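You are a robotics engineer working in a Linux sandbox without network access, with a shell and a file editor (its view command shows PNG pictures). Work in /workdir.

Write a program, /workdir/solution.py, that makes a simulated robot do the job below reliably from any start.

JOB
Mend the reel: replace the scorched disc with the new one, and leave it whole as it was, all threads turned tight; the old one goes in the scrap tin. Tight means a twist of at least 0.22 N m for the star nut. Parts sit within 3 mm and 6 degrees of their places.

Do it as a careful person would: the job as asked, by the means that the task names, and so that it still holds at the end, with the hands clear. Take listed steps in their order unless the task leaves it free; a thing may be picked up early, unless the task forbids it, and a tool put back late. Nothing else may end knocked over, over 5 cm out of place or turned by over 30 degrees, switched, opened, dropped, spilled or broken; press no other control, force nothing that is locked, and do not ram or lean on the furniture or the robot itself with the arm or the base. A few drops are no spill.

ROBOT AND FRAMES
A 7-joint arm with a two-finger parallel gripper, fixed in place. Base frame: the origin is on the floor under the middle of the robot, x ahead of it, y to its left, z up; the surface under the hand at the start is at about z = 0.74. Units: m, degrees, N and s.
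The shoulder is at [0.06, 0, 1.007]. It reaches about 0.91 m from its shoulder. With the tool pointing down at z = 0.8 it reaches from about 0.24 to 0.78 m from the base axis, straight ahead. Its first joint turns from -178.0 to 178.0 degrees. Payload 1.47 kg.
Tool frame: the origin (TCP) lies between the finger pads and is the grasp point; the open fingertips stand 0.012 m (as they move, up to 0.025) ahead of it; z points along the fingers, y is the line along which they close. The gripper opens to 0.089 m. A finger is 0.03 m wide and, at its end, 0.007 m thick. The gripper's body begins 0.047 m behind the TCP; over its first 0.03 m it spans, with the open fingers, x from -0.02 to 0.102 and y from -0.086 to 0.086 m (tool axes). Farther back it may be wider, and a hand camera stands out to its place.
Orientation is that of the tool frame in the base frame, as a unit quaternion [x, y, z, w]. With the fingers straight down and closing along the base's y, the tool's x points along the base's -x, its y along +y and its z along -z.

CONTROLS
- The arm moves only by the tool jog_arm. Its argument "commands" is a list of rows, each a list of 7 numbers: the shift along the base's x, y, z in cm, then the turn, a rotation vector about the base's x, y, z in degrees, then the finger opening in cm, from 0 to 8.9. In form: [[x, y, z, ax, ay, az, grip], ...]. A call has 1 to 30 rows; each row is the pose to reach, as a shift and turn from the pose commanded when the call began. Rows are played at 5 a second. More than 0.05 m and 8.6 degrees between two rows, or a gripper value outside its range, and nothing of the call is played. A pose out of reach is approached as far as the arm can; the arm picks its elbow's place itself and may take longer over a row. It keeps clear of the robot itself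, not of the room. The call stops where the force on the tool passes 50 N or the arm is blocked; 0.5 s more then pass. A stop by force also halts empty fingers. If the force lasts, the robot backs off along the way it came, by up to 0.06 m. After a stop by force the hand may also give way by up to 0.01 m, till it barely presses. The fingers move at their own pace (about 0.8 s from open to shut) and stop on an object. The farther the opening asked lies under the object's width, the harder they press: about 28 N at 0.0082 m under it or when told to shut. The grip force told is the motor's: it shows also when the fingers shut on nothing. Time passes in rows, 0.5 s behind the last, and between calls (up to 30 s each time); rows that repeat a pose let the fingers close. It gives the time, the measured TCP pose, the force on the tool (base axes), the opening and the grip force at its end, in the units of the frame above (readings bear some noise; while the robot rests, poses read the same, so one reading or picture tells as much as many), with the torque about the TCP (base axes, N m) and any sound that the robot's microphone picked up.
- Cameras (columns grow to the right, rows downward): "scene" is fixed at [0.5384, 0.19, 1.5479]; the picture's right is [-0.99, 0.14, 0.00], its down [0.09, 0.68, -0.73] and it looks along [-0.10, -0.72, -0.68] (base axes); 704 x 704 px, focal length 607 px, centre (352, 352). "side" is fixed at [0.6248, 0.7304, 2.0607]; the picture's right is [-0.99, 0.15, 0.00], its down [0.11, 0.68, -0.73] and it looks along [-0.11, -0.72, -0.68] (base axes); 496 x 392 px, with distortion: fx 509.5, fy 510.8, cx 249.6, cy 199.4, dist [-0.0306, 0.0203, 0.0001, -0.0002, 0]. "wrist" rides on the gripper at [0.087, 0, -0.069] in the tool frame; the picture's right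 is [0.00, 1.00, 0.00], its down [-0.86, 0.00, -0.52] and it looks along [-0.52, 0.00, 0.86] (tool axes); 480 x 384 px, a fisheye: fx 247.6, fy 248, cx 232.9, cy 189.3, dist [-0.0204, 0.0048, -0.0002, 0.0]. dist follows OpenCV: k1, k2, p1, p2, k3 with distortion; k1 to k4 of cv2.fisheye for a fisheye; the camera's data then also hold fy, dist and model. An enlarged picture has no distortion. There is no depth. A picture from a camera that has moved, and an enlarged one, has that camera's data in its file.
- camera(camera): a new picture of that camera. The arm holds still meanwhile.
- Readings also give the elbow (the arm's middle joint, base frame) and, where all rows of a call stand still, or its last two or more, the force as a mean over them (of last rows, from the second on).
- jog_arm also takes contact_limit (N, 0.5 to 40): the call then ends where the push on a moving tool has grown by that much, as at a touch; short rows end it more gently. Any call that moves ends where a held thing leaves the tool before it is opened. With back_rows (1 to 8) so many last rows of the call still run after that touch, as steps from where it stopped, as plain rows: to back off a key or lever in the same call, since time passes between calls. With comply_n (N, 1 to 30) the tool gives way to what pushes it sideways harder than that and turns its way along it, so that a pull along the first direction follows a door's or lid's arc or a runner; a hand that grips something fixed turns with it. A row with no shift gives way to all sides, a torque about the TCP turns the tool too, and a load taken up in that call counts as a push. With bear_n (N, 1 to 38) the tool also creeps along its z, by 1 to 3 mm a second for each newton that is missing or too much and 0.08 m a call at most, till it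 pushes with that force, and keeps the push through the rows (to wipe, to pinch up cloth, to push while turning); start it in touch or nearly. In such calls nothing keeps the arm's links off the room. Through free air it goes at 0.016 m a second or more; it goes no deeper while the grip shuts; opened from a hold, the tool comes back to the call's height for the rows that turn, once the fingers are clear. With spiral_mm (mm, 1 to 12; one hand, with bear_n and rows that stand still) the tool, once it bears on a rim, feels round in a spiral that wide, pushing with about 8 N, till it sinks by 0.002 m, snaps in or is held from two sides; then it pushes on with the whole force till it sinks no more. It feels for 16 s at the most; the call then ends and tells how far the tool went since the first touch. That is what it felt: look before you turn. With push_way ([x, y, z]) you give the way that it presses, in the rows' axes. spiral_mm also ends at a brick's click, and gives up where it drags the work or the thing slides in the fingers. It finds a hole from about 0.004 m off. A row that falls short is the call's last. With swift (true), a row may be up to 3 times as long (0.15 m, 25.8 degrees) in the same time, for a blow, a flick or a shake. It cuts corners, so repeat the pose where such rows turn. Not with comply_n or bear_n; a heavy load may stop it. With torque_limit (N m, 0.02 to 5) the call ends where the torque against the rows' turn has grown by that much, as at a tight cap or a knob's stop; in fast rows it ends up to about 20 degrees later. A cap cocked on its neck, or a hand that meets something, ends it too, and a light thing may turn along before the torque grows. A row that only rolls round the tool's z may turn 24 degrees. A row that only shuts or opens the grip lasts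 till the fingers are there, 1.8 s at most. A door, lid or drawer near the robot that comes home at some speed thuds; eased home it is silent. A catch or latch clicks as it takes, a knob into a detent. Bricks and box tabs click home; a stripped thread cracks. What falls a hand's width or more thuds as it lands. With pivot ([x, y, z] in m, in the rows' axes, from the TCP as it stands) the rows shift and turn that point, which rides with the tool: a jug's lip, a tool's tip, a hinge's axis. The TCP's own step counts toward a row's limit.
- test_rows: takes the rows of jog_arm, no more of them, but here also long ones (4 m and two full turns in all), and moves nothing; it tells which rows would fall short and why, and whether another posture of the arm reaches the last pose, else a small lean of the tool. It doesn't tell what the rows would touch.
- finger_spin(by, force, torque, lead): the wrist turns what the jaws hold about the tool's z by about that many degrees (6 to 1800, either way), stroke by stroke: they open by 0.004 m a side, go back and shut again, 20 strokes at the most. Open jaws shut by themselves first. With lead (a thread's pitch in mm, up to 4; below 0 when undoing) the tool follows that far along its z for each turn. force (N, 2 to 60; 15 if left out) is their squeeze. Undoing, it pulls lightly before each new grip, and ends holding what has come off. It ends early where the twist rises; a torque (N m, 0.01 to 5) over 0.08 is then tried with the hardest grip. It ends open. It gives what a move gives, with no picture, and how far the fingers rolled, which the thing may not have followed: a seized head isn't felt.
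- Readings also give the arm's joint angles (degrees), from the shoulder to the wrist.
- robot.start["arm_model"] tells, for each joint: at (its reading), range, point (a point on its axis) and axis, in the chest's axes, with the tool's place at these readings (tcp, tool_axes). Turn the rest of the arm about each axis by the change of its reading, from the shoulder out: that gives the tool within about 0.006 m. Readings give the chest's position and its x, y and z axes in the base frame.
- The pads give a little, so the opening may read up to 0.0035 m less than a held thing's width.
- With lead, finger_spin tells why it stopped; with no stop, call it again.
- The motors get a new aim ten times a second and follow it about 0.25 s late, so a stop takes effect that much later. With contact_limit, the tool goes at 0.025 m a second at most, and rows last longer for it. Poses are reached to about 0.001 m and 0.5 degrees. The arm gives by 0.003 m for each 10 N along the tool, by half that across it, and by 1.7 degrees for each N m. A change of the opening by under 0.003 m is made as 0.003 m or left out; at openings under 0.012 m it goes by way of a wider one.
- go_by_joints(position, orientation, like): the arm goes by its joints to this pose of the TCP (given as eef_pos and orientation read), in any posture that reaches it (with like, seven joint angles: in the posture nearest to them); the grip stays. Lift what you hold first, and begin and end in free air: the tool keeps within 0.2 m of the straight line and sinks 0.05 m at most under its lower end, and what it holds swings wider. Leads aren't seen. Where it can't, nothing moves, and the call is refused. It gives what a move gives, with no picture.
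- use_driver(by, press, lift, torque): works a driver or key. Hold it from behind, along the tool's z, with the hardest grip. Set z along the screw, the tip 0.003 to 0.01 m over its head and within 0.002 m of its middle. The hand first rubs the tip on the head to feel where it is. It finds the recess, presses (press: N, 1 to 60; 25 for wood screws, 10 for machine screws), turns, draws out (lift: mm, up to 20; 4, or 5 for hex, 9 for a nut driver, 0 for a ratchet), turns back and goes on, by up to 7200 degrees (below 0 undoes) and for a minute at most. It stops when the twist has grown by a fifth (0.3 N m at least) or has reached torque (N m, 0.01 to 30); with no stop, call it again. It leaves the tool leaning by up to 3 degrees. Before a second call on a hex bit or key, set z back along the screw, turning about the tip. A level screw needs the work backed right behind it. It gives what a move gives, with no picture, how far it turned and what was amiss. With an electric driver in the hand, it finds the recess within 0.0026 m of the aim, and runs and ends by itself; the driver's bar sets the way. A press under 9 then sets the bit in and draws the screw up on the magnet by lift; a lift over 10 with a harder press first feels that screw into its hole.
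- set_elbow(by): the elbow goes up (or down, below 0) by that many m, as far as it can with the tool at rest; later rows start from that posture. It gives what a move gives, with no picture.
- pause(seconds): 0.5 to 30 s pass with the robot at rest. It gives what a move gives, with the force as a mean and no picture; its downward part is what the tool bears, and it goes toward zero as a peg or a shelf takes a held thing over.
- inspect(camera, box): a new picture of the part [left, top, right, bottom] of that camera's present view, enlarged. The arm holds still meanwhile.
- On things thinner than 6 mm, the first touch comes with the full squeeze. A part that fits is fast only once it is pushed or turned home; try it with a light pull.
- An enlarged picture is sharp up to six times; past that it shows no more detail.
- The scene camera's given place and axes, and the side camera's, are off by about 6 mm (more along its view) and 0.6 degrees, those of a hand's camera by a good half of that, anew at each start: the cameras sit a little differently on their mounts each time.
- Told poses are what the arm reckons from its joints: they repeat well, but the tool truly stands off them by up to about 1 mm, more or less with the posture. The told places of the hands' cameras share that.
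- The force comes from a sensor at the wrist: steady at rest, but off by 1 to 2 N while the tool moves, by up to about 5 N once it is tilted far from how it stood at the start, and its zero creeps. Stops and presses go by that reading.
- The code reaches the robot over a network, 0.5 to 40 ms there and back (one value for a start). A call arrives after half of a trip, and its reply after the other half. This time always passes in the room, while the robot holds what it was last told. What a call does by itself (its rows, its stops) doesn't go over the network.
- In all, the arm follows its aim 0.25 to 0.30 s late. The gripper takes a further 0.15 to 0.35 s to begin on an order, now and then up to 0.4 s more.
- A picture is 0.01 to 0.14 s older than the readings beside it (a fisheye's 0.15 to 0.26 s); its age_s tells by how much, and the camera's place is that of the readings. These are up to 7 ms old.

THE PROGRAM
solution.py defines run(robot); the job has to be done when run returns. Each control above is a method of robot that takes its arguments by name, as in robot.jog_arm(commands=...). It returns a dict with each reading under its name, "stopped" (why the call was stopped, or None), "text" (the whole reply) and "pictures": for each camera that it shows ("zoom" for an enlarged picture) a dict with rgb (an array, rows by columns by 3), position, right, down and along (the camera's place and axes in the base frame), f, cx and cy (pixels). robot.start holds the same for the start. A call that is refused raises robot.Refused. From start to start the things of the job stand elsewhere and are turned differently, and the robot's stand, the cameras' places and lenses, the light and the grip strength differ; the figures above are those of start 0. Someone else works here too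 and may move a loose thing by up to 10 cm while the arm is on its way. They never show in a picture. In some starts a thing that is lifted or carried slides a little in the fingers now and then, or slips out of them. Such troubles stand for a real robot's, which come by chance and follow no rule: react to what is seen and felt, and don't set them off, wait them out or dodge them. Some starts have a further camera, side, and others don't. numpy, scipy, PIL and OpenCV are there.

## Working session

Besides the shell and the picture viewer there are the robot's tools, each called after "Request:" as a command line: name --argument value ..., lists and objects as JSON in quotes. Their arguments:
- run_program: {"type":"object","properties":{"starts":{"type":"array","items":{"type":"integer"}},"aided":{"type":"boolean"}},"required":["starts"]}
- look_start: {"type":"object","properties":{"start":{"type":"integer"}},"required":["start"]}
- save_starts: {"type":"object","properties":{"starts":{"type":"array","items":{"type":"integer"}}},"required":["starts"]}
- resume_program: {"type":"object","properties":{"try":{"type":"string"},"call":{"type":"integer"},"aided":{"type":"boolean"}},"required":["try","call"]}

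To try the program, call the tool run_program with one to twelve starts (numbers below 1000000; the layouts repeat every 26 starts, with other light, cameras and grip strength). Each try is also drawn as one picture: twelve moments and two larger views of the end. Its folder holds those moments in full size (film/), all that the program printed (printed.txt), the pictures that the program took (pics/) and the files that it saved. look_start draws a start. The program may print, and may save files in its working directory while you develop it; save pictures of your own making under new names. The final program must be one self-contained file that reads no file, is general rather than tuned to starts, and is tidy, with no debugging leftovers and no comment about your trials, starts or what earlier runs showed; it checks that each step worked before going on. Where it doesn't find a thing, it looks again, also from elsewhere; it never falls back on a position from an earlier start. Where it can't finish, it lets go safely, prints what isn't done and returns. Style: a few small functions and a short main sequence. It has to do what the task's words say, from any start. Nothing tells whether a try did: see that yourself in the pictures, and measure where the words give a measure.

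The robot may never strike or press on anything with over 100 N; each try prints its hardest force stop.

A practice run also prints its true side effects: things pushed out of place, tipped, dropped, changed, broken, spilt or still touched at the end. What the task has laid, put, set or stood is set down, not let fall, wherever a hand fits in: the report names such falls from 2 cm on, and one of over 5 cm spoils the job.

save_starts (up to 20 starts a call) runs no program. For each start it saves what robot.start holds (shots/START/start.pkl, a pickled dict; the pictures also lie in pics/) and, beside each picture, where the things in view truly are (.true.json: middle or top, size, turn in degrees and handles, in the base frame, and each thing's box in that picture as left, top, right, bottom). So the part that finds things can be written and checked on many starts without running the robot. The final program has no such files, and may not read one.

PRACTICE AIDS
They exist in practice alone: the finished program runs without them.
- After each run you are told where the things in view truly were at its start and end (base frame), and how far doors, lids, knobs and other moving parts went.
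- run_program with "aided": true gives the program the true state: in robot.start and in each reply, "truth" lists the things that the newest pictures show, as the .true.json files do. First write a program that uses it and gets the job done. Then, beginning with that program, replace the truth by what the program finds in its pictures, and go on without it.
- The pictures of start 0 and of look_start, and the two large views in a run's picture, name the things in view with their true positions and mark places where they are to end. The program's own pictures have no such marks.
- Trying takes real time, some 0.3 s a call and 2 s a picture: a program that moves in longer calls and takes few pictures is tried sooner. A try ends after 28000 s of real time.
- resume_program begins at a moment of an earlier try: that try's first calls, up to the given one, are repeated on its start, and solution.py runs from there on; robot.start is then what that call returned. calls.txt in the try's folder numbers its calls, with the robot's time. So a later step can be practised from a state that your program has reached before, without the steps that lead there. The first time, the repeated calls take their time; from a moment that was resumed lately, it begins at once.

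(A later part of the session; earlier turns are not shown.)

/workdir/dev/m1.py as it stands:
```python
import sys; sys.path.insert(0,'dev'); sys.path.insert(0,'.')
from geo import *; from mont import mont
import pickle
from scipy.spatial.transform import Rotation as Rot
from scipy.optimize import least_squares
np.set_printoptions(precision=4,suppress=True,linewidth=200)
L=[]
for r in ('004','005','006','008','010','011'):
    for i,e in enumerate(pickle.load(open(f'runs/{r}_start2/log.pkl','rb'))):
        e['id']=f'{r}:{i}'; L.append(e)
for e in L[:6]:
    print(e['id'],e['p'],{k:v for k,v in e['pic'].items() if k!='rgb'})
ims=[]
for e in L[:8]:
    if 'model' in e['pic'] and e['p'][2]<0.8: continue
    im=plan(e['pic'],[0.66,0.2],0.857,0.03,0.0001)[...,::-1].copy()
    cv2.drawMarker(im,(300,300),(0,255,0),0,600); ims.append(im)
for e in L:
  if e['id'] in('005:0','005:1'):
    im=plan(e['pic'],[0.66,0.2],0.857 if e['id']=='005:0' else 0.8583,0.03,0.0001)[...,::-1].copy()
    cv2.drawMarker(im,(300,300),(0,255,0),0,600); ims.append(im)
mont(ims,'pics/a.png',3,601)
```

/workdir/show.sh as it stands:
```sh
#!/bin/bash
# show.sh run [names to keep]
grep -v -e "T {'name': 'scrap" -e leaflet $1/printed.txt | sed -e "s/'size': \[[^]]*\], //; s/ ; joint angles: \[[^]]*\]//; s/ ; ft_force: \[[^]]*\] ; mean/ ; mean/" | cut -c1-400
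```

```bash
cd /workdir && for i in 1 2 3 4 5 6 7 8; do echo "--- e$i"; cat dev/e$i.py; done; cat dev/m2.py
```

```text
--- e1
def run(robot):
    a = Arm(robot)
    print(robot.start['truth'])
    c = np.array([0.66, 0.2])
    R = down(-90)
    a.call('go_by_joints', position=[0.55, 0.15, 1.0], orientation=list(R.as_quat()), like=[20, 20, 0, 90, 0, 70, 110])
    a.move([*c, 0.92], R); a.move([*c, 0.92], R)
    a.shot(); a.shot(box=[150,130,330,310])
    a.move([*c, 0.88], R); a.shot(); a.shot(box=[140,170,330,360])
    a.move([*c, 0.92], R)
    a.move([0.5, 0.1, 0.92], R)
    for g in (0.089, 0.06, 0.044, 0.025, 0.0):
        a.move([0.5, 0.1, 0.775], R, grip=g, hold=3)
        a.shot()
        a.by([0, 0, -0.03], step=0.002, contact_limit=3)
        a.call('pause', seconds=0.5)
        a.by([0, 0, 0.02])
    a.save()
--- e2
def run(robot):
    a = Arm(robot)
    c = np.array([0.66, 0.2])
    R = down(-90)
    a.joints([0.55, 0.15, 1.0], R, like=[20, 20, 0, 90, 0, 70, 110])
    a.move([*c, 0.90], R, grip=0.055)
    a.move([*c, 0.843 + tip(0.039)], R, step=0.01)
    a.shot(box=[140,170,330,360])
    for i in range(3):
        r = a.call('finger_spin', by=-360, force=20, lead=-1.25)
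        print({k:v for k,v in r.items() if k not in('text','pictures')})
        a.shot(box=[140,170,330,360]); a.truth()
    a.save()
--- e3
def run(robot):
    a = Arm(robot)
    for i in range(8):
        r = a.call('finger_spin', by=-360, force=20, lead=-1.25)
        a.shot(box=[170,200,300,330]); a.truth()
        if r['opening'] < 0.046: break
    a.save()
--- e4
def Rz(d): return Rot.from_euler('z', d, degrees=True)
def run(robot):
    a = Arm(robot)
    c = np.array([0.66, 0.2])
    a.move([*c, 0.8754], down(0), turn=20)
    a.move([*c, 0.8754], down(-90), turn=20)
    a.move(grip=0.03, hold=3)
    for i in range(12):
        a.move(a.cp + [0,0,0.00125/12], Rz(30)*a.cR, turn=10, hold=2, torque_limit=0.3)
        if i % 2: 
            a.by([0,0,0.002], step=0.001, hold=2); a.shot(box=[170,200,300,330]); a.truth()
            if a.r['ft_force'][2] > -3: a.by([0,0,0.004], step=0.001, hold=2, contact_limit=5); a.shot(box=[170,200,300,330]); a.truth(); break
            a.by([0,0,-0.002], step=0.001)
        if i==7:
            a.move(grip=0.055); a.move(None, Rz(-120)*a.cR, turn=20); a.move(grip=0.03,hold=2)
    a.save()
--- e5
def Rz(d): return Rot.from_euler('z', d, degrees=True)
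BOX=[170,190,300,320]
def run(robot):
    a = Arm(robot); a.grip = 0.03
    c = np.array([0.66, 0.2]); R = down(-90)
    def put(xy, ztip, w):
        a.move([*a.cp[:2], 0.92], step=0.01)
        a.shot(box=BOX, tag='held'); 
        a.move([*xy, 0.92], R)
        a.move([*xy, ztip + tip(w) + 0.008])
        a.by([0,0,-0.02], step=0.002, contact_limit=2.5)
        a.move(grip=w + 0.02); a.shot(box=BOX, tag='put'); a.truth()
        a.by([0,0,0.04], step=0.02); a.shot(box=[160,140,310,290], tag='above')
        a.move([*xy, 0.92])
        a.move([*c, 0.92]); a.shot(box=[150,110,320,280], tag='reel'); a.shot('scene', [295,315,395,415])
    def take(ztip, w):
        a.move([*c, 0.90], grip=w + 0.014)
        a.move([*c, ztip + tip(w)], step=0.01, contact_limit=4)
        a.move(grip=w - 0.009, hold=2)
        a.shot(box=BOX, tag='grip')
    put([0.50, 0.10], 0.742, 0.039)
    take(0.8305, 0.025); put([0.50, 0.18], 0.7425, 0.025)
    take(0.8195, 0.034); put([0.50, 0.26], 0.7415, 0.034)
    take(0.8075, 0.032); put([0.50, 0.38], 0.7735, 0.032)
    a.truth()
    a.save()
--- e6
def Rz(d): return Rot.from_euler('z', d, degrees=True)
BOX=[170,190,300,320]
def run(robot):
    a = Arm(robot); a.grip = 0.06
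    c = np.array([0.66, 0.2]); R = down(-90)
    def take(xy, ztip, w, R=R):
        a.move([*a.cp[:2], 0.90], grip=w + 0.014)
        a.move([*xy, 0.90], R)
        a.move([*xy, ztip + tip(w) + 0.04]); a.shot(box=[160,140,310,290], tag='above')
        a.move([*xy, ztip + tip(w)], step=0.004, contact_limit=4)
        a.move(grip=w - 0.009, hold=2)
        a.shot(box=BOX, tag='grip')
        a.move([*xy, 0.91], step=0.01); a.shot(box=BOX, tag='held'); a.truth()
    def fit(ztip, w):
        a.move([*c, 0.92], R)
        a.move([*c, ztip + tip(w) - 0.004], step=0.004, contact_limit=4)
        a.move(grip=w + 0.014); a.shot(box=BOX, tag='fitted'); a.truth()
        a.move([*c, 0.92], R, step=0.02);  a.shot(box=[150,110,320,280], tag='reel')
    take(c, 0.7825, 0.044)
    a.move([0.662, -0.096, 0.90]); a.move([0.662, -0.096, 0.79]); a.by([0,0,-0.03], step=0.002, contact_limit=3)
    a.move(grip=0.054);  a.shot(box=BOX, tag='tin'); a.truth()
    take([0.777, 0.052], 0.7425, 0.044); fit(0.7825, 0.044)
    take([0.5, 0.38], 0.7745, 0.032); fit(0.8085, 0.032)
    take([0.5, 0.2595], 0.7425, 0.034); fit(0.8205, 0.034)
    take([0.5, 0.18], 0.743, 0.025); fit(0.831, 0.025)
    take([0.4995, 0.0995], 0.7425, 0.039)
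    a.move([*c, 0.895], R)
    a.save()
--- e7
def Rz(d): return Rot.from_euler('z', d, degrees=True)
BOX=[170,190,300,320]
def run(robot):
    a = Arm(robot); a.grip = 0.06
    c = np.array([0.66, 0.2]); R = down(-90)
    def take(xy, ztip, w, R=R):
        a.move([*a.cp[:2], 0.90], grip=w + 0.014)
        a.move([*xy, 0.90], R)
        a.move([*xy, ztip + tip(w) + 0.04]); a.shot(box=[160,140,310,290], tag='above')
        a.move([*xy, ztip + tip(w)], step=0.004, contact_limit=4)
        a.move(grip=w - 0.009, hold=2)
        a.shot(box=BOX, tag='grip')
        a.move([*xy, 0.91], step=0.01); a.shot(box=BOX, tag='held'); a.truth()
    def fit(ztip, w):
        a.move([*c, 0.92], R)
        a.move([*c, ztip + tip(w) - 0.004], step=0.004, contact_limit=4)
        a.move(grip=w + 0.014); a.shot(box=BOX, tag='fitted'); a.truth()
        a.move([*c, 0.92], R, step=0.02);  a.shot(box=[150,110,320,280], tag='reel')
    a.cp = np.array([0.662,-0.096,0.7712]); a.cR = R
    a.by([0,0,0.05]); a.move([0.76,0.04,0.82]); a.move([0.777,0.052,0.81], grip=0.06); a.shot(box=[160,140,310,290], tag='above')
    a.move([0.777,0.052,0.7455+tip(0.044)], step=0.004, contact_limit=4); a.move(grip=0.035, hold=2); a.shot(box=BOX, tag='grip')
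    a.by([0,0,0.02]); a.move([0.74,0.052,0.92]); a.shot(box=BOX, tag='held'); a.truth()
    fit(0.7865, 0.044)
    take([0.5, 0.38], 0.7745, 0.032); fit(0.8085, 0.032)
    take([0.5, 0.2595], 0.7425, 0.034); fit(0.8205, 0.034)
    take([0.5, 0.18], 0.743, 0.025); fit(0.831, 0.025)
    take([0.4995, 0.0995], 0.7425, 0.039)
    a.move([*c, 0.895], R)
    a.save()
--- e8
def Rz(d): return Rot.from_euler('z', d, degrees=True)
BOX=[170,190,300,320]
def run(robot):
    a = Arm(robot); a.grip = 0.03
    c = np.array([0.66, 0.2]); 
    a.move([*c, 0.895], down(0), turn=20); a.move([*c, 0.895], down(90), turn=20);a.move([*c, 0.895], down(150), turn=20)
    a.shot(box=BOX); a.truth()
    a.move([*c, 0.870], step=0.002, contact_limit=3)
    a.shot(box=BOX); a.truth()
    for k in range(12):
        for i in range(4):
            r = a.move(a.cp - [0,0,0.00125/6], Rz(-60)*a.cR, turn=12, torque_limit=0.15)
            if r['stopped']: break
        a.shot(box=BOX); a.truth()
        if r['stopped']: break
        a.move(grip=0.052); a.move(None, Rz(120)*a.cR, turn=23); a.move(None, Rz(120)*a.cR, turn=23); a.move(grip=0.03, hold=1)
    a.save()
exec(open('dev/m1.py').read().split('for e in L[:6]')[0])
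D={e['id']:e for e in L}
def profile(pic,c,z,r0,r1,n=360):
    th=np.radians(np.arange(n)*360/n); rr=np.arange(r0,r1,0.00005)
    P=np.stack([c[0]+np.cos(th)[:,None]*rr,c[1]+np.sin(th)[:,None]*rr,np.full((n,len(rr)),z)],-1)
    uv=project(pic,P).astype(np.float32)-0.5
    im=cv2.remap(pic['rgb'].astype(np.float32),uv[...,0],uv[...,1],cv2.INTER_LINEAR)
    im=cv2.GaussianBlur(im,(0,0),sigmaX=3,sigmaY=0.5)
    g=np.linalg.norm(np.gradient(im,axis=1),axis=2)
    return th,rr,g,im
def holec(pic,c,z):
    c=np.array(c,float)
    for it in range(4):
        th,rr,g,im=profile(pic,c,z,0.002,0.007)
        r=rr[g.argmax(1)]
        A=np.stack([np.cos(th),np.sin(th),np.ones_like(th)],1)
        s=least_squares(lambda s:A@s-r,[0,0,0.004],loss='soft_l1',f_scale=0.0001).x
        c+=s[:2]
    return c,s[2]
obs=[]
for k,z,c0 in [('004:1',.857,[.6612,.2062]),('004:3',.857,[.6612,.207]),('005:0',.857,[.6605,.2068]),('005:1',.8583,[.659,.193]),('005:2',.8595,[.659,.193]),('006:3',.865,[.661,.207]),('006:4',.865,[.655,.195]),('006:5',.865,[.666,.198]),('006:7',.865,[.667,.2])]:
    e=D[k]; c,r=holec(e['pic'],c0,z); print(k,c,r,Rot.from_quat(e['q']).inv().apply([*(c-[.66,.2]),0]), e['p'][2]-z)
    obs.append((e,project(e['pic'],[*c,z]),z))
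def fix(e,x):
    R=Rot.from_quat(e['q']); p=dict(e['pic']); W=R*Rot.from_rotvec(x[3:6])*R.inv()
    p['position']=p['position']+R.apply(x[:3])
    for k in('right','down','along'): p[k]=W.apply(p[k])
    return p
def res(x):
    o=[(project(fix(e,x),[x[6],x[7],z])-uv)/e['pic']['f']*0.11/0.0002 for e,uv,z in obs]
    return np.concatenate(o+[x[:3]/0.004,x[3:6]/0.006])
s=least_squares(res,[0]*6+[.66,.2],x_scale=0.001); print(s.x, s.fun)
pickle.dump(s.x,open('dev/cal2.pkl','wb'))
e=D['005:0']; p=fix(e,s.x); c,r=holec(p,s.x[6:],.857); print(c,r)
th,rr,g,im=profile(p,c,.857,0.013,0.024)
r=rr[g.argmax(1)]; print((np.median(np.roll(r,-30).reshape(6,60),0)*1000).round(2))
ims=[]
for k,c,z,h in [('008:5',[.66,.2],.8415,.02),('008:6',None,0,0),('008:7',[.5,.18],.754,.02),('008:8',[.5,.18],.754,.02),('008:13',[.5,.2595],.75,.02),('008:14',[.5,.2595],.75,.02),('008:19',[.5,.38],.784,.02),('008:20',[.5,.38],.784,.06),('010:0',[.777,.052],.75,.03),('008:21',[.66,.2],.791,.03),('008:21',[.66,.2],.854,.01),('004:0',[.66,.2],.76,.12),('004:1',[.66,.2],.83,.06)]:
    if c is None: continue
    im=plan(fix(D[k],s.x),c,z,h,h/300)[...,::-1].copy()
    cv2.drawMarker(im,(300,300),(0,255,0),0,600); cv2.putText(im,f'{k} z={z} half={h}',(3,14),0,0.6,(0,255,0),1); ims.append(im)
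mont(ims,'pics/a.png',3,601)
```

View /workdir/start0/pics/000_scene.png

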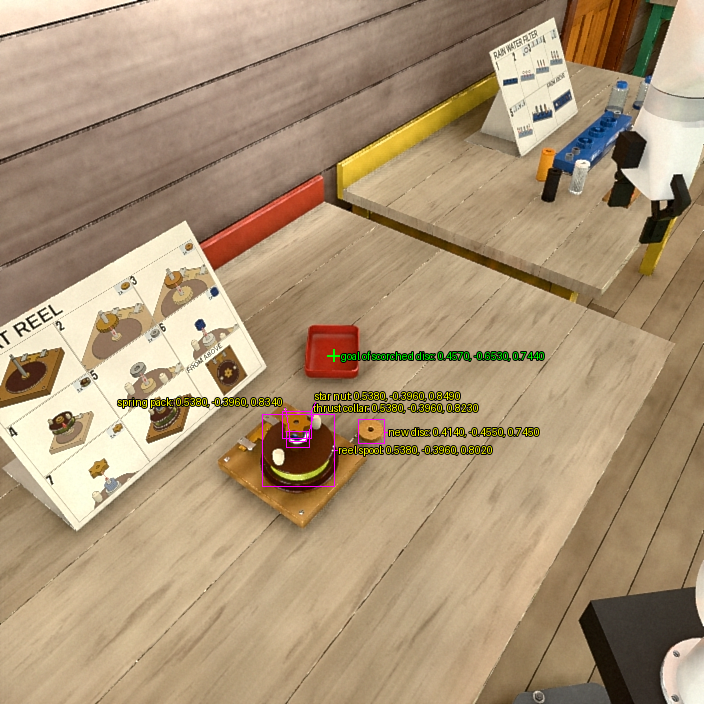

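```bash
cd /workdir && python3 dev/m2.py | tail -5; cat shots/3/pics/000_scene.true.json; python3 mont.py pics/sc.png 4 480 shots/{0,1,3,4,5,6,7,8,9,10,11,12}/pics/000_scene.png; cat mont.py
```

```text
006:7 [0.6666 0.1995] 0.004433436039231 [-0.0066 -0.0006  0.0001] 0.01980000000000004
[ 0.0046  0.0006  0.0015 -0.0034  0.0022 -0.0002  0.66    0.2002] [ 0.3753 -0.0035  0.7712 -1.2563 -1.5131  0.8924 -0.3945 -0.9484  0.2376 -1.2263  0.692   0.8357  0.7874  1.1768  0.2032 -0.3573 -1.0031  0.7627  1.1593  0.1549  0.3767 -0.5703  0.3712 -0.0412]
[0.6597 0.1999] 0.004276179631523827
[22.47 22.45 22.35 22.27 22.15 22.07 21.82 21.57 21.25 21.02 20.85 20.37 20.02 19.7  19.37 19.02 18.7  18.32 17.97 17.65 17.27 17.   16.72 16.42 16.17 15.95 15.77 15.67 15.6  15.5  15.45 15.5  15.6
 15.7  15.8  15.92 16.17 16.42 17.22 17.37 17.25 17.55 17.9  18.25 18.65 19.1  19.35 19.67 20.05 20.37 20.7  21.   21.25 21.52 21.8  22.05 22.15 22.22 22.3  22.4 ]
{"time_s": 0.0, "things": [{"name": "new disc", "centre": [0.638, 0.117, 0.745], "size": [0.044, 0.044, 0.01], "yaw": -14.0, "tilt": 0, "foot_top_z": [0.74, 0.75], "box": [419, 365, 449, 392]}, {"name": "reel spool", "centre": [0.66, 0.3, 0.802], "size": [0.11, 0.11, 0.056], "yaw": -90.0, "tilt": 0, "foot_top_z": [0.774, 0.83], "box": [341, 408, 423, 494]}, {"name": "thrust collar", "centre": [0.66, 0.3, 0.823], "size": [0.034, 0.032, 0.01], "yaw": -90.0, "tilt": 0, "foot_top_z": [0.818, 0.828], "box": [369, 433, 395, 451]}, {"name": "spring pack", "centre": [0.66, 0.3, 0.834], "size": [0.025, 0.024, 0.014], "yaw": -90.0, "tilt": 0, "foot_top_z": [0.828, 0.841], "box": [373, 434, 391, 444]}, {"name": "star nut", "centre": [0.66, 0.3, 0.849], "size": [0.044, 0.039, 0.016], "yaw": -90.0, "tilt": 0, "foot_top_z": [0.841, 0.857], "box": [366, 410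, 399, 441]}, {"name": "scrap", "top": [0.764, 0.028, 0.744], "size": [0.124, 0.094], "yaw": -123.0}]}import sys,cv2,numpy as np
def mont(files,out,cols=3,size=600):
    ims=[]
    for f in files:
        im=cv2.imread(f) if isinstance(f,str) else f
        s=size/max(im.shape[:2]); im=cv2.resize(im,None,fx=s,fy=s,interpolation=cv2.INTER_CUBIC if s>1 else cv2.INTER_AREA)
        if isinstance(f,str): cv2.putText(im,f.split('/')[-1][:24],(3,14),0,0.5,(0,255,0),1)
        ims.append(im)
    H=max(i.shape[0] for i in ims);W=max(i.shape[1] for i in ims)
    rows=(len(ims)+cols-1)//cols
    o=np.zeros((rows*H,cols*W,3),np.uint8)
    for k,i in enumerate(ims): o[k//cols*H:k//cols*H+i.shape[0],k%cols*W:k%cols*W+i.shape[1]]=i
    cv2.imwrite(out,o)
if __name__=='__main__':
    mont(sys.argv[4:],sys.argv[1],int(sys.argv[2]),int(sys.argv[3]))
```

View /workdir/pics/sc.png

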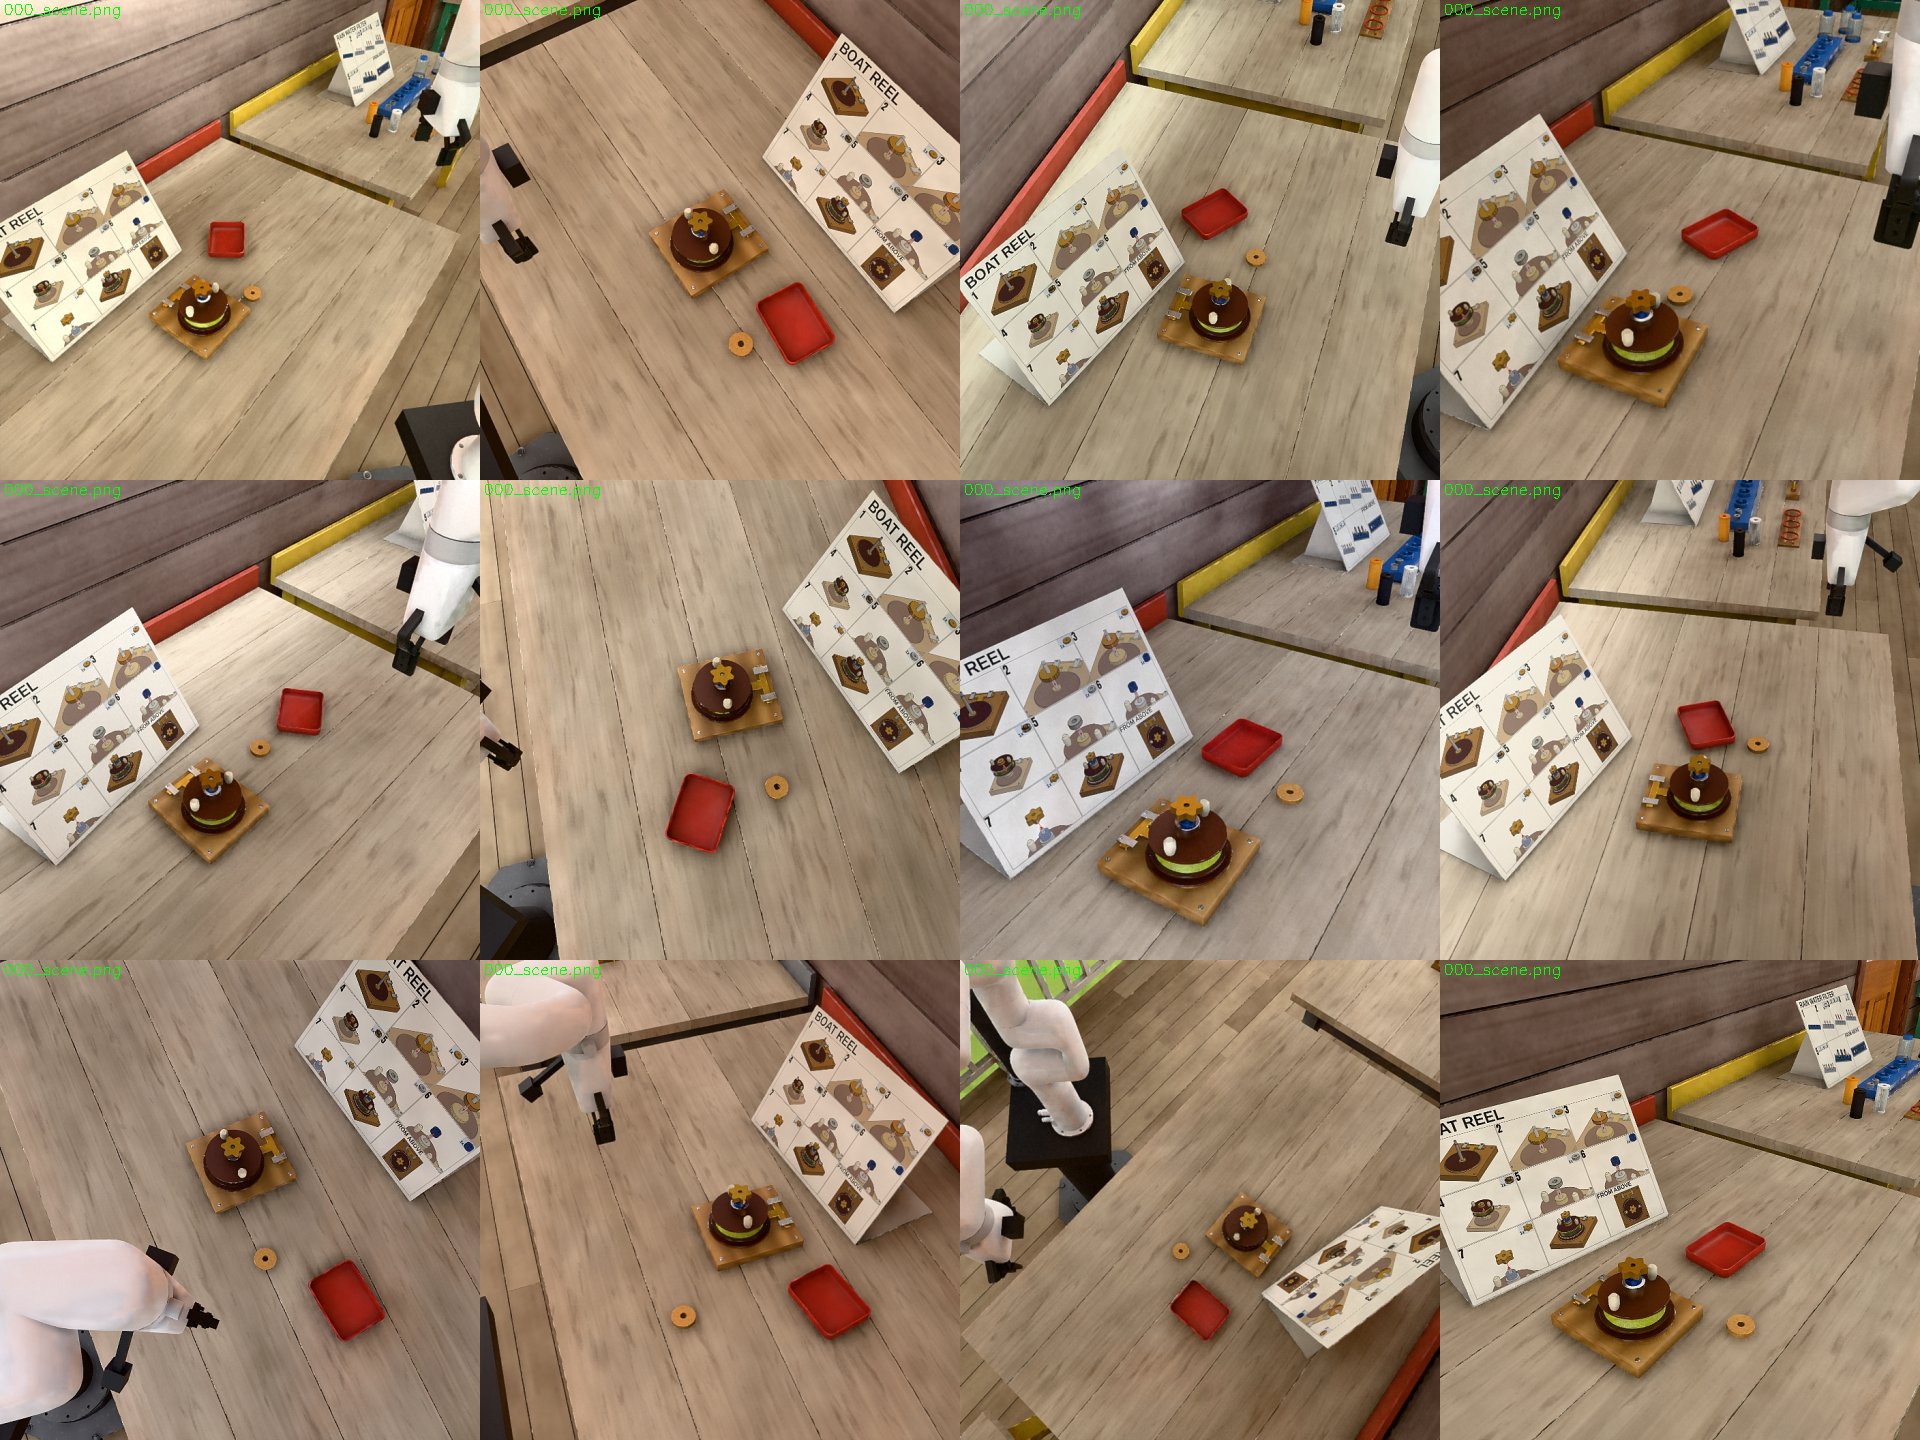

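View /workdir/pics/a.png

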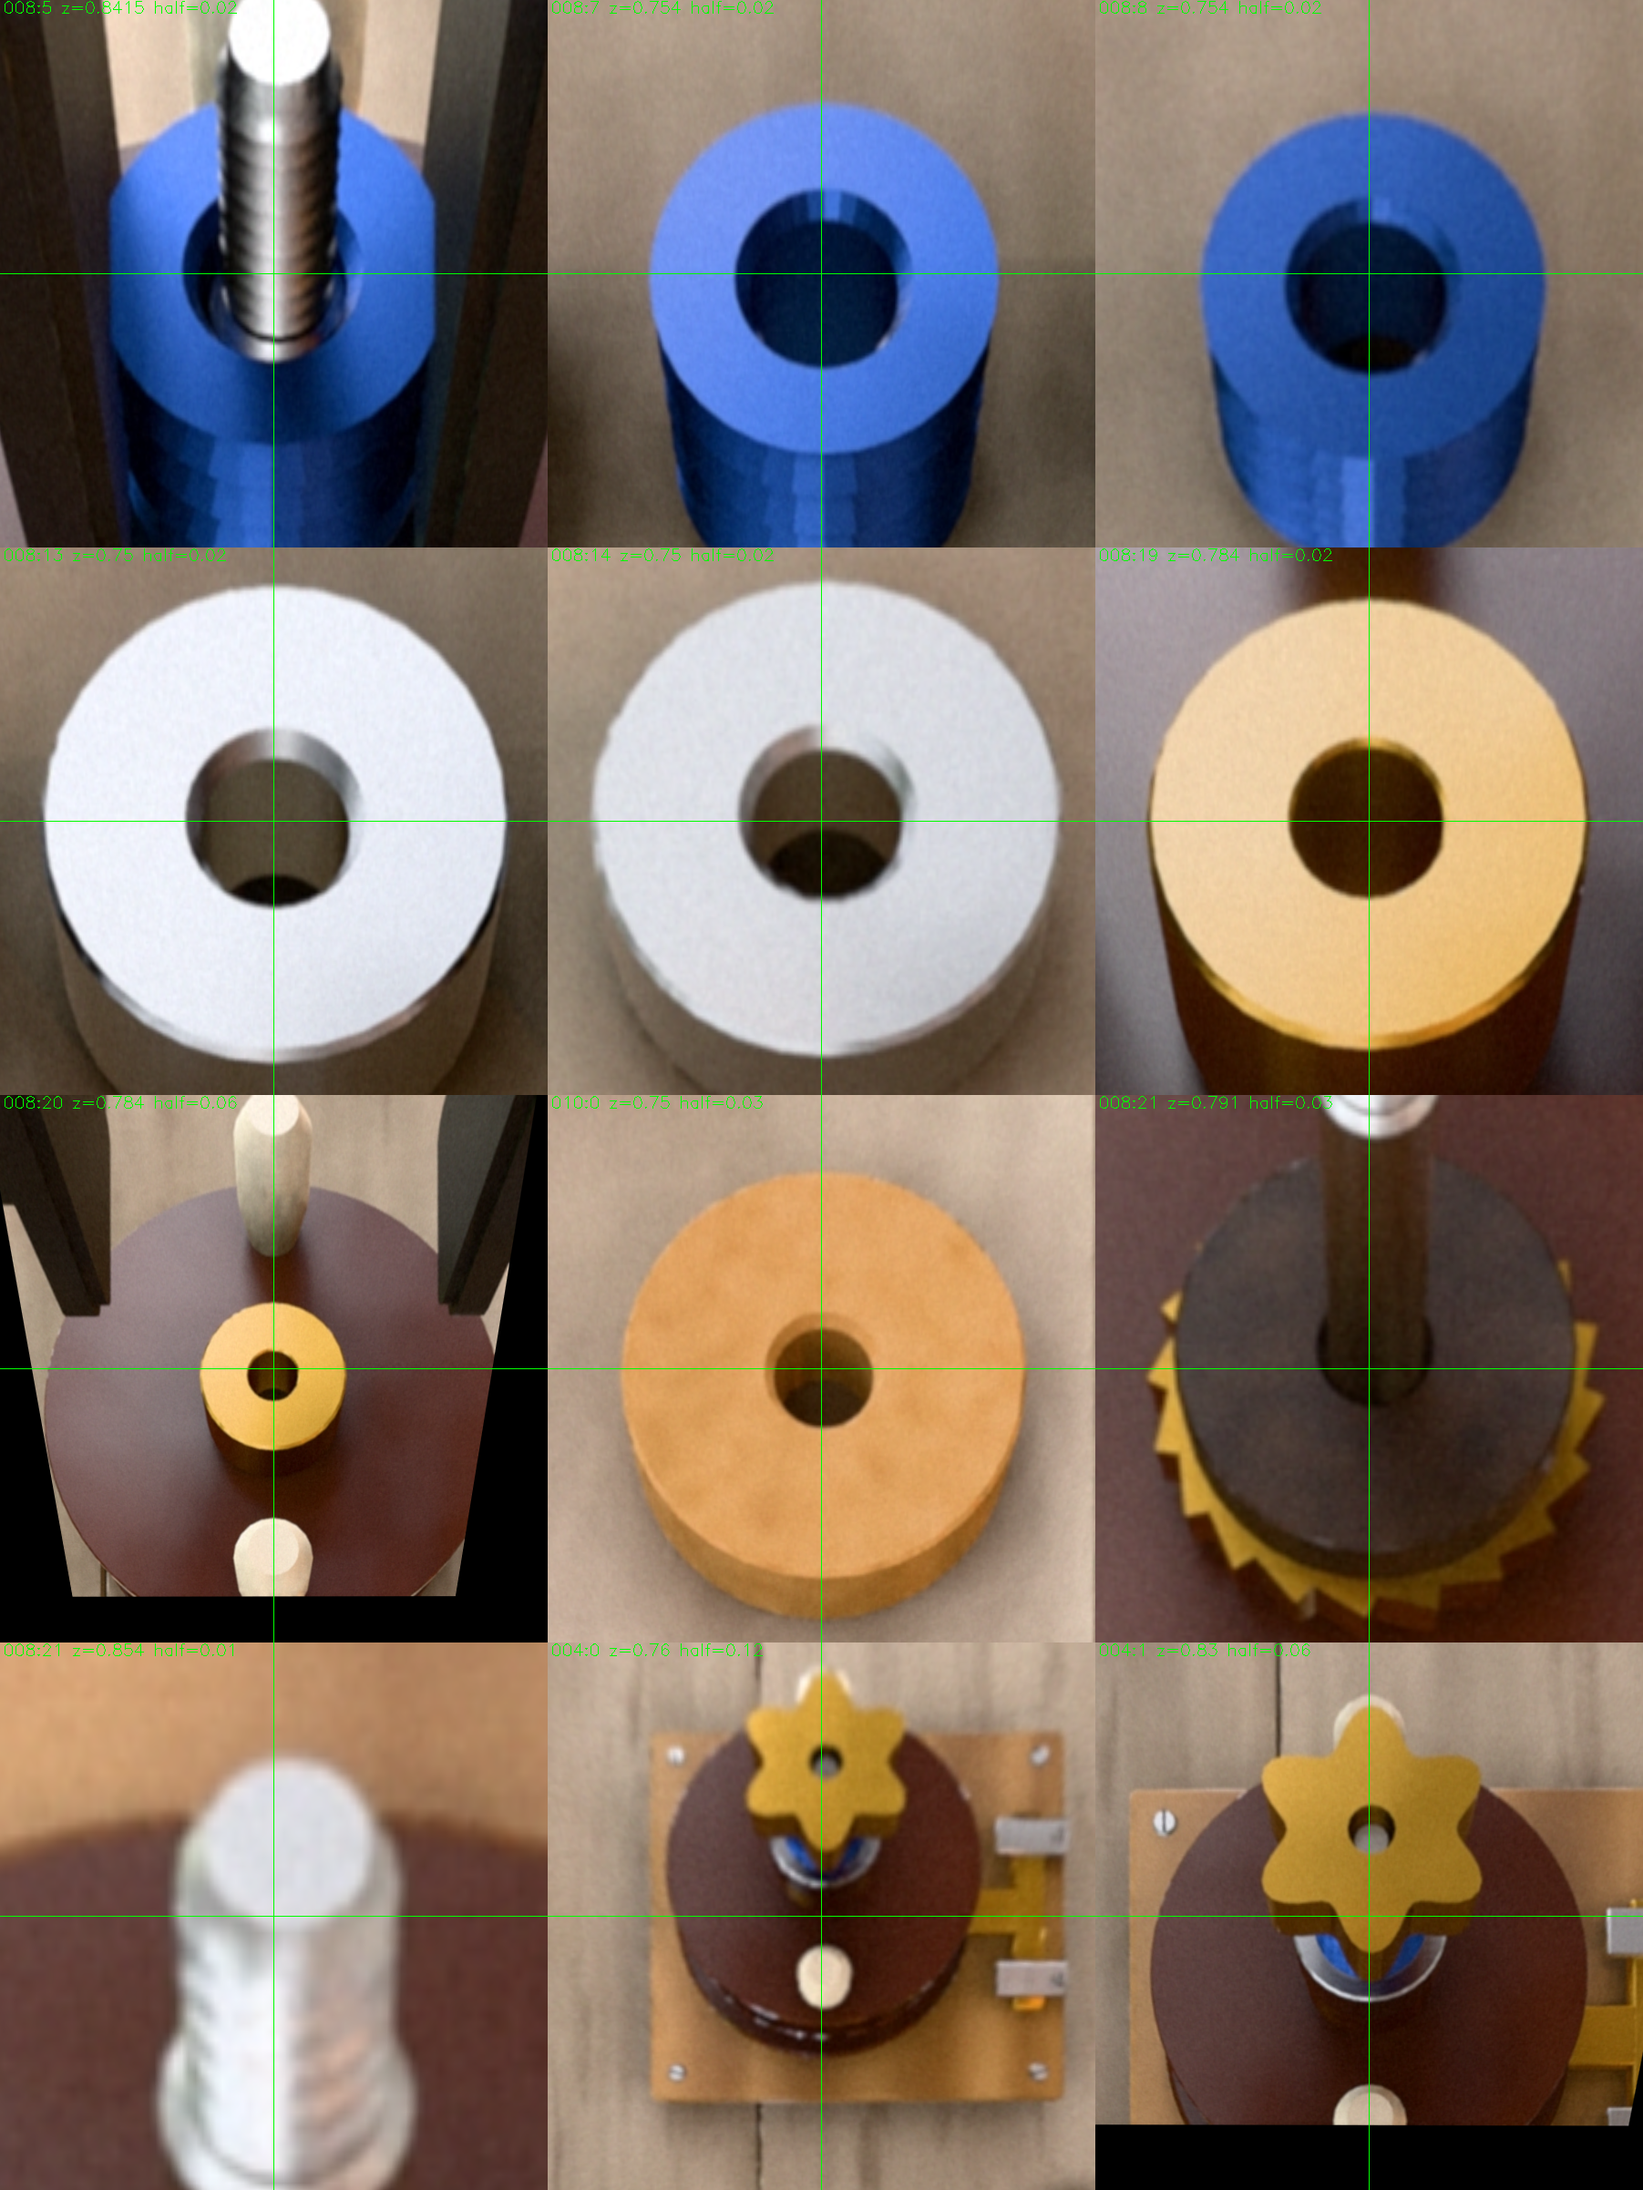

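```bash
cd /workdir && ./show.sh runs/012_start2 | grep -v "T {" | cut -c1-330 | head -80; ls runs/012_start2; ./show.sh runs/011_start2 | grep -v "T {" | tail -12 | cut -c1-400
```

```text
1 jog_arm {} | yaw 134.5 t: 558.0 ; eef_pos: [0.6603, 0.2005, 0.8683] ; mean force: [0.19, -0.22, 0.54] ; torque: [0.05, 0.17, 0.07] ; opening: 0.0387 ; grasp_force: 22.1
     cmd [0.6602 0.2005 0.8683] err mm [0.1 0.  0. ] deg [0.  0.  0.4]
3 jog_arm {} | yaw 130.3 t: 559.4 ; eef_pos: [0.6603, 0.2005, 0.8682] ; mean force: [0.29, -0.18, 0.57] ; torque: [0.07, -0.09, 0.17] ; opening: 0.0387 ; grasp_force: 22.1
     cmd [0.6602 0.2005 0.8683] err mm [ 0.1  0.  -0.1] deg [0.05 0.1  0.25]
4 jog_arm {} | yaw 126.6 t: 560.7 ; eef_pos: [0.6604, 0.2005, 0.8682] ; mean force: [0.77, -0.24, 0.41] ; torque: [0.0, 0.0, 0.21] ; opening: 0.0387 ; grasp_force: 22.0
     cmd [0.6602 0.2005 0.8683] err mm [ 0.2  0.  -0.1] deg [0.05 0.1  0.56]
5 jog_arm {} | yaw 122.6 t: 562.3 ; eef_pos: [0.6604, 0.2006, 0.8681] ; mean force: [0.06, -0.26, 0.43] ; torque: [0.01, 0.2, 0.16] ; opening: 0.0393 ; grasp_force: 22.4
     cmd [0.6602 0.2005 0.8683] err mm [ 0.2  0.1 -0.2] deg [-0.1   0.06  0.56]
7 jog_arm {} | yaw 118.7 t: 563.9 ; eef_pos: [0.6604, 0.2006, 0.868] ; mean force: [-0.17, -0.5, 0.49] ; torque: [0.06, -0.31, 0.32] ; opening: 0.0393 ; grasp_force: 22.1
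     cmd [0.6602 0.2005 0.8683] err mm [ 0.2  0.1 -0.3] deg [0.06 0.1  0.61]
8 jog_arm {} | yaw 114.7 t: 565.4 ; eef_pos: [0.6604, 0.2006, 0.8679] ; mean force: [0.18, -0.75, 0.46] ; torque: [-0.02, -0.02, 0.29] ; opening: 0.0393 ; grasp_force: 22.5
     cmd [0.6602 0.2005 0.8683] err mm [ 0.2  0.1 -0.4] deg [0.   0.   0.69]
9 jog_arm {} | yaw 110.7 t: 567.0 ; eef_pos: [0.6602, 0.2007, 0.8678] ; mean force: [0.4, 0.32, 0.24] ; torque: [-0.09, 0.27, 0.32] ; opening: 0.0393 ; grasp_force: 22.3
     cmd [0.6602 0.2005 0.8683] err mm [ 0.   0.2 -0.5] deg [0.07 0.09 0.63]
11 jog_arm {} | yaw 106.8 t: 568.4 ; eef_pos: [0.6602, 0.2007, 0.8677] ; mean force: [0.21, -0.7, -0.22] ; torque: [0.07, -0.2, 0.53] ; opening: 0.0393 ; grasp_force: 22.5
     cmd [0.6602 0.2005 0.8683] err mm [ 0.   0.2 -0.6] deg [0.16 0.02 0.78]
12 jog_arm {} | yaw 102.8 t: 570.1 ; eef_pos: [0.6603, 0.2005, 0.8676] ; mean force: [-0.21, -0.8, 0.1] ; torque: [0.0, -0.3, 0.42] ; opening: 0.0395 ; grasp_force: 23.8
     cmd [0.6602 0.2005 0.8683] err mm [ 0.1  0.  -0.7] deg [0.   0.   0.77]
13 jog_arm {} | yaw 99.1 t: 571.5 ; eef_pos: [0.6603, 0.2004, 0.8676] ; mean force: [-0.05, -1.12, 0.15] ; torque: [0.06, 0.14, 0.42] ; opening: 0.0405 ; grasp_force: 25.7
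     cmd [0.6602 0.2005 0.8683] err mm [ 0.1 -0.1 -0.7] deg [ 0.09 -0.08  1.03]
15 jog_arm {} | yaw 95.1 t: 573.1 ; eef_pos: [0.6603, 0.2006, 0.8675] ; mean force: [-0.07, -0.83, -0.37] ; torque: [-0.03, -0.15, 0.7] ; opening: 0.0413 ; grasp_force: 28.2
     cmd [0.6602 0.2005 0.8683] err mm [ 0.1  0.1 -0.8] deg [-0.08 -0.08  1.05]
16 jog_arm {} | yaw 91.3 t: 574.4 ; eef_pos: [0.6603, 0.2003, 0.8674] ; mean force: [-0.42, -1.29, 0.17] ; torque: [-0.02, -0.23, 0.72] ; opening: 0.0415 ; grasp_force: 27.6
     cmd [0.6602 0.2005 0.8683] err mm [ 0.1 -0.2 -0.9] deg [-0.08 -0.24  1.24]
17 jog_arm {} | yaw 86.8 t: 576.8 ; eef_pos: [0.6605, 0.2006, 0.8671] ; mean force: [0.06, -0.65, 0.1] ; torque: [-0.07, -0.34, 0.36] ; opening: 0.0425 ; grasp_force: 28.6
     cmd [0.6602 0.2005 0.8683] err mm [ 0.3  0.1 -1.2] deg [-0.16  0.01  0.7 ]
19 jog_arm {} | yaw 83.1 t: 578.4 ; eef_pos: [0.6605, 0.2002, 0.8671] ; mean force: [2.11, 0.84, -1.39] ; torque: [0.12, 0.18, 0.47] ; opening: 0.0432 ; grasp_force: 28.0
     cmd [0.6602 0.2005 0.8683] err mm [ 0.3 -0.3 -1.2] deg [-0.01 -0.16  1.05]
20 jog_arm {} | yaw 78.7 t: 579.9 ; eef_pos: [0.6605, 0.2002, 0.867] ; mean force: [0.72, 0.07, -0.96] ; torque: [0.03, 0.19, 0.3] ; opening: 0.0435 ; grasp_force: 28.1
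     cmd [0.6602 0.2005 0.8683] err mm [ 0.3 -0.3 -1.3] deg [-0.09 -0.07  0.66]
21 jog_arm {} | yaw 74.9 t: 581.5 ; eef_pos: [0.6606, 0.2005, 0.867] ; mean force: [0.27, -0.69, -1.49] ; torque: [0.04, -0.17, 0.37] ; opening: 0.0435 ; grasp_force: 27.4
     cmd [0.6602 0.2005 0.8683] err mm [ 0.4  0.  -1.3] deg [-0.25 -0.05  0.83]
23 jog_arm {} | yaw 70.6 t: 583.2 ; eef_pos: [0.6606, 0.2006, 0.8669] ; mean force: [-0.19, -0.15, -1.51] ; torque: [-0.03, -0.25, 0.12] ; opening: 0.044 ; grasp_force: 28.4
     cmd [0.6602 0.2005 0.8683] err mm [ 0.4  0.1 -1.4] deg [-0.16  0.03  0.57]
24 jog_arm {} | yaw 66.5 t: 584.8 ; eef_pos: [0.6606, 0.2005, 0.867] ; mean force: [-0.36, -0.72, -1.74] ; torque: [0.02, -0.15, 0.13] ; opening: 0.0435 ; grasp_force: 27.7
     cmd [0.6602 0.2005 0.8683] err mm [ 0.4  0.  -1.3] deg [-0.22  0.13  0.43]
25 jog_arm {} | yaw 62.4 t: 586.1 ; eef_pos: [0.6603, 0.2001, 0.8671] ; mean force: [-0.56, -0.68, -1.61] ; torque: [0.09, 0.04, 0.07] ; opening: 0.0432 ; grasp_force: 27.7
     cmd [0.6602 0.2005 0.8683] err mm [ 0.1 -0.4 -1.2] deg [ 0.06 -0.1   0.36]
27 jog_arm {} | yaw 58.2 t: 587.5 ; eef_pos: [0.6602, 0.2, 0.8672] ; mean force: [-0.46, -0.8, -1.44] ; torque: [0.0, -0.16, 0.02] ; opening: 0.0428 ; grasp_force: 28.6
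     cmd [0.6602 0.2005 0.8683] err mm [ 0.  -0.5 -1.1] deg [ 0.06 -0.1   0.1 ]
28 jog_arm {} | yaw 54.0 t: 589.1 ; eef_pos: [0.6602, 0.2001, 0.8673] ; mean force: [-0.19, 0.08, -1.32] ; torque: [0.03, 0.15, -0.05] ; opening: 0.042 ; grasp_force: 28.1
     cmd [0.6602 0.2005 0.8683] err mm [ 0.  -0.4 -1. ] deg [ 0.    0.   -0.06]
29 jog_arm {} | yaw 50.1 t: 590.4 ; eef_pos: [0.6602, 0.2002, 0.868] ; mean force: [-0.63, 0.13, -1.39] ; torque: [-0.02, -0.21, -0.19] ; opening: 0.0408 ; grasp_force: 27.1
     cmd [0.6602 0.2005 0.8683] err mm [ 0.  -0.3 -0.3] deg [ 0.1   0.05 -0.  ]
31 jog_arm {} | yaw 46.1 t: 591.8 ; eef_pos: [0.6604, 0.2004, 0.8685] ; mean force: [-0.24, -0.46, -0.2] ; torque: [0.05, -0.03, -0.06] ; opening: 0.04 ; grasp_force: 24.6
     cmd [0.6602 0.2005 0.8683] err mm [ 0.2 -0.1  0.2] deg [ 0.11  0.04 -0.01]
32 jog_arm {} | yaw 42.7 t: 593.4 ; eef_pos: [0.6607, 0.2004, 0.8685] ; mean force: [0.41, -0.6, -0.35] ; torque: [0.07, -0.17, 0.16] ; opening: 0.0393 ; grasp_force: 22.3
     cmd [0.6602 0.2005 0.8683] err mm [ 0.5 -0.1  0.2] deg [0.11 0.04 0.65]
33 jog_arm {} | yaw 39.3 t: 595.0 ; eef_pos: [0.6607, 0.2004, 0.8681] ; mean force: [-0.19, -0.71, -0.24] ; torque: [-0.11, -0.08, 0.55] ; opening: 0.0395 ; grasp_force: 23.1
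     cmd [0.6602 0.2005 0.8683] err mm [ 0.5 -0.1 -0.2] deg [0.11 0.04 1.2 ]
35 jog_arm {} | yaw 34.9 t: 596.6 ; eef_pos: [0.6607, 0.2004, 0.8682] ; mean force: [1.81, -1.11, -0.05] ; torque: [0.11, -0.08, 0.38] ; opening: 0.0405 ; grasp_force: 25.6
     cmd [0.6602 0.2005 0.8683] err mm [ 0.5 -0.1 -0.1] deg [0.   0.   0.86]
36 jog_arm {} | yaw 31.2 t: 597.9 ; eef_pos: [0.6608, 0.2005, 0.8683] ; mean force: [0.99, -1.23, 0.18] ; torque: [-0.15, -0.02, 0.62] ; opening: 0.0413 ; grasp_force: 28.1
     cmd [0.6602 0.2005 0.8683] err mm [0.6 0.  0. ] deg [0.   0.   1.16]
37 jog_arm {} | yaw 27.3 t: 599.5 ; eef_pos: [0.6606, 0.2004, 0.8684] ; mean force: [0.96, -1.1, -0.04] ; torque: [0.04, -0.04, 0.65] ; opening: 0.042 ; grasp_force: 27.6
     cmd [0.6602 0.2005 0.8683] err mm [ 0.4 -0.1  0.1] deg [-0.09 -0.14  1.24]
39 jog_arm {} | yaw 22.8 t: 601.6 ; eef_pos: [0.6605, 0.2003, 0.8677] ; mean force: [0.47, -0.6, -0.65] ; torque: [-0.13, -0.03, 0.52] ; opening: 0.0428 ; grasp_force: 28.1
     cmd [0.6602 0.2005 0.8683] err mm [ 0.3 -0.2 -0.6] deg [0.   0.   0.79]
40 jog_arm {} | yaw 18.9 t: 603.0 ; eef_pos: [0.6602, 0.2001, 0.8674] ; mean force: [0.11, -0.76, -3.57] ; torque: [-0.1, -0.07, 0.38] ; opening: 0.0432 ; grasp_force: 28.2
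     cmd [0.6602 0.2005 0.8683] err mm [ 0.  -0.4 -0.9] deg [0.08 0.24 0.83]
calls.txt
film
film.png
log.pkl
pics
printed.txt
solution.py
     cmd [0.66   0.2    0.8678] err mm [ 0.4 -0.2  1.1] deg [ 0.08 -0.24  0.4 ]
84 jog_arm {} | yaw -89.6 t: 552.0 ; eef_pos: [0.6604, 0.1998, 0.8689] ; mean force: [0.12, 0.34, -0.05] ; torque: [0.01, 0.01, 0.0] ; opening: 0.052 ; grasp_force: 0.1
     cmd [0.66   0.2    0.8678] err mm [ 0.4 -0.2  1.1] deg [ 0.08 -0.24  0.4 ]
85 jog_arm {} | yaw 30.3 t: 553.9 ; eef_pos: [0.6596, 0.1999, 0.8687] ; ft_force: [0.0, -0.1, -0.1] ; torque: [0.03, -0.01, -0.01] ; opening: 0.052 ; grasp_force: 0.0
     cmd [0.66   0.2    0.8678] err mm [-0.4 -0.1  0.9] deg [-0.11 -0.03  0.27]
86 jog_arm {} | yaw 150.2 t: 555.8 ; eef_pos: [0.6598, 0.1991, 0.8688] ; ft_force: [0.0, -0.2, -0.2] ; torque: [0.03, -0.01, 0.0] ; opening: 0.052 ; grasp_force: 0.1
     cmd [0.66   0.2    0.8678] err mm [-0.2 -0.9  1. ] deg [-0.14 -0.08  0.2 ]
87 jog_arm {} | yaw 150.2 t: 557.4 ; eef_pos: [0.6602, 0.2004, 0.8691] ; mean force: [1.68, 1.03, -0.22] ; torque: [0.04, 0.0, -0.01] ; opening: 0.0387 ; grasp_force: 22.5
     cmd [0.66   0.2    0.8678] err mm [0.2 0.4 1.3] deg [-0.06 -0.22  0.2 ]
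88 jog_arm {'torque_limit': 0.15} | yaw 138.1 t: 558.4 ; eef_pos: [0.6602, 0.2005, 0.8691] ; ft_force: [-0.7, -0.4, 0.9] ; torque: [0.04, -0.11, -0.09] ; opening: 0.0387 ; grasp_force: 22.7 ; stopped in row 2: the torque grew by the amount asked; the commanded pose is now the measured one
   STOPPED stopped in row 2: the torque grew by the amount asked; the commanded pose is now the measured one
     cmd [0.66   0.2    0.8678] err mm [0.2 0.5 1.3] deg [ -0.03  -0.11 -11.94]
```

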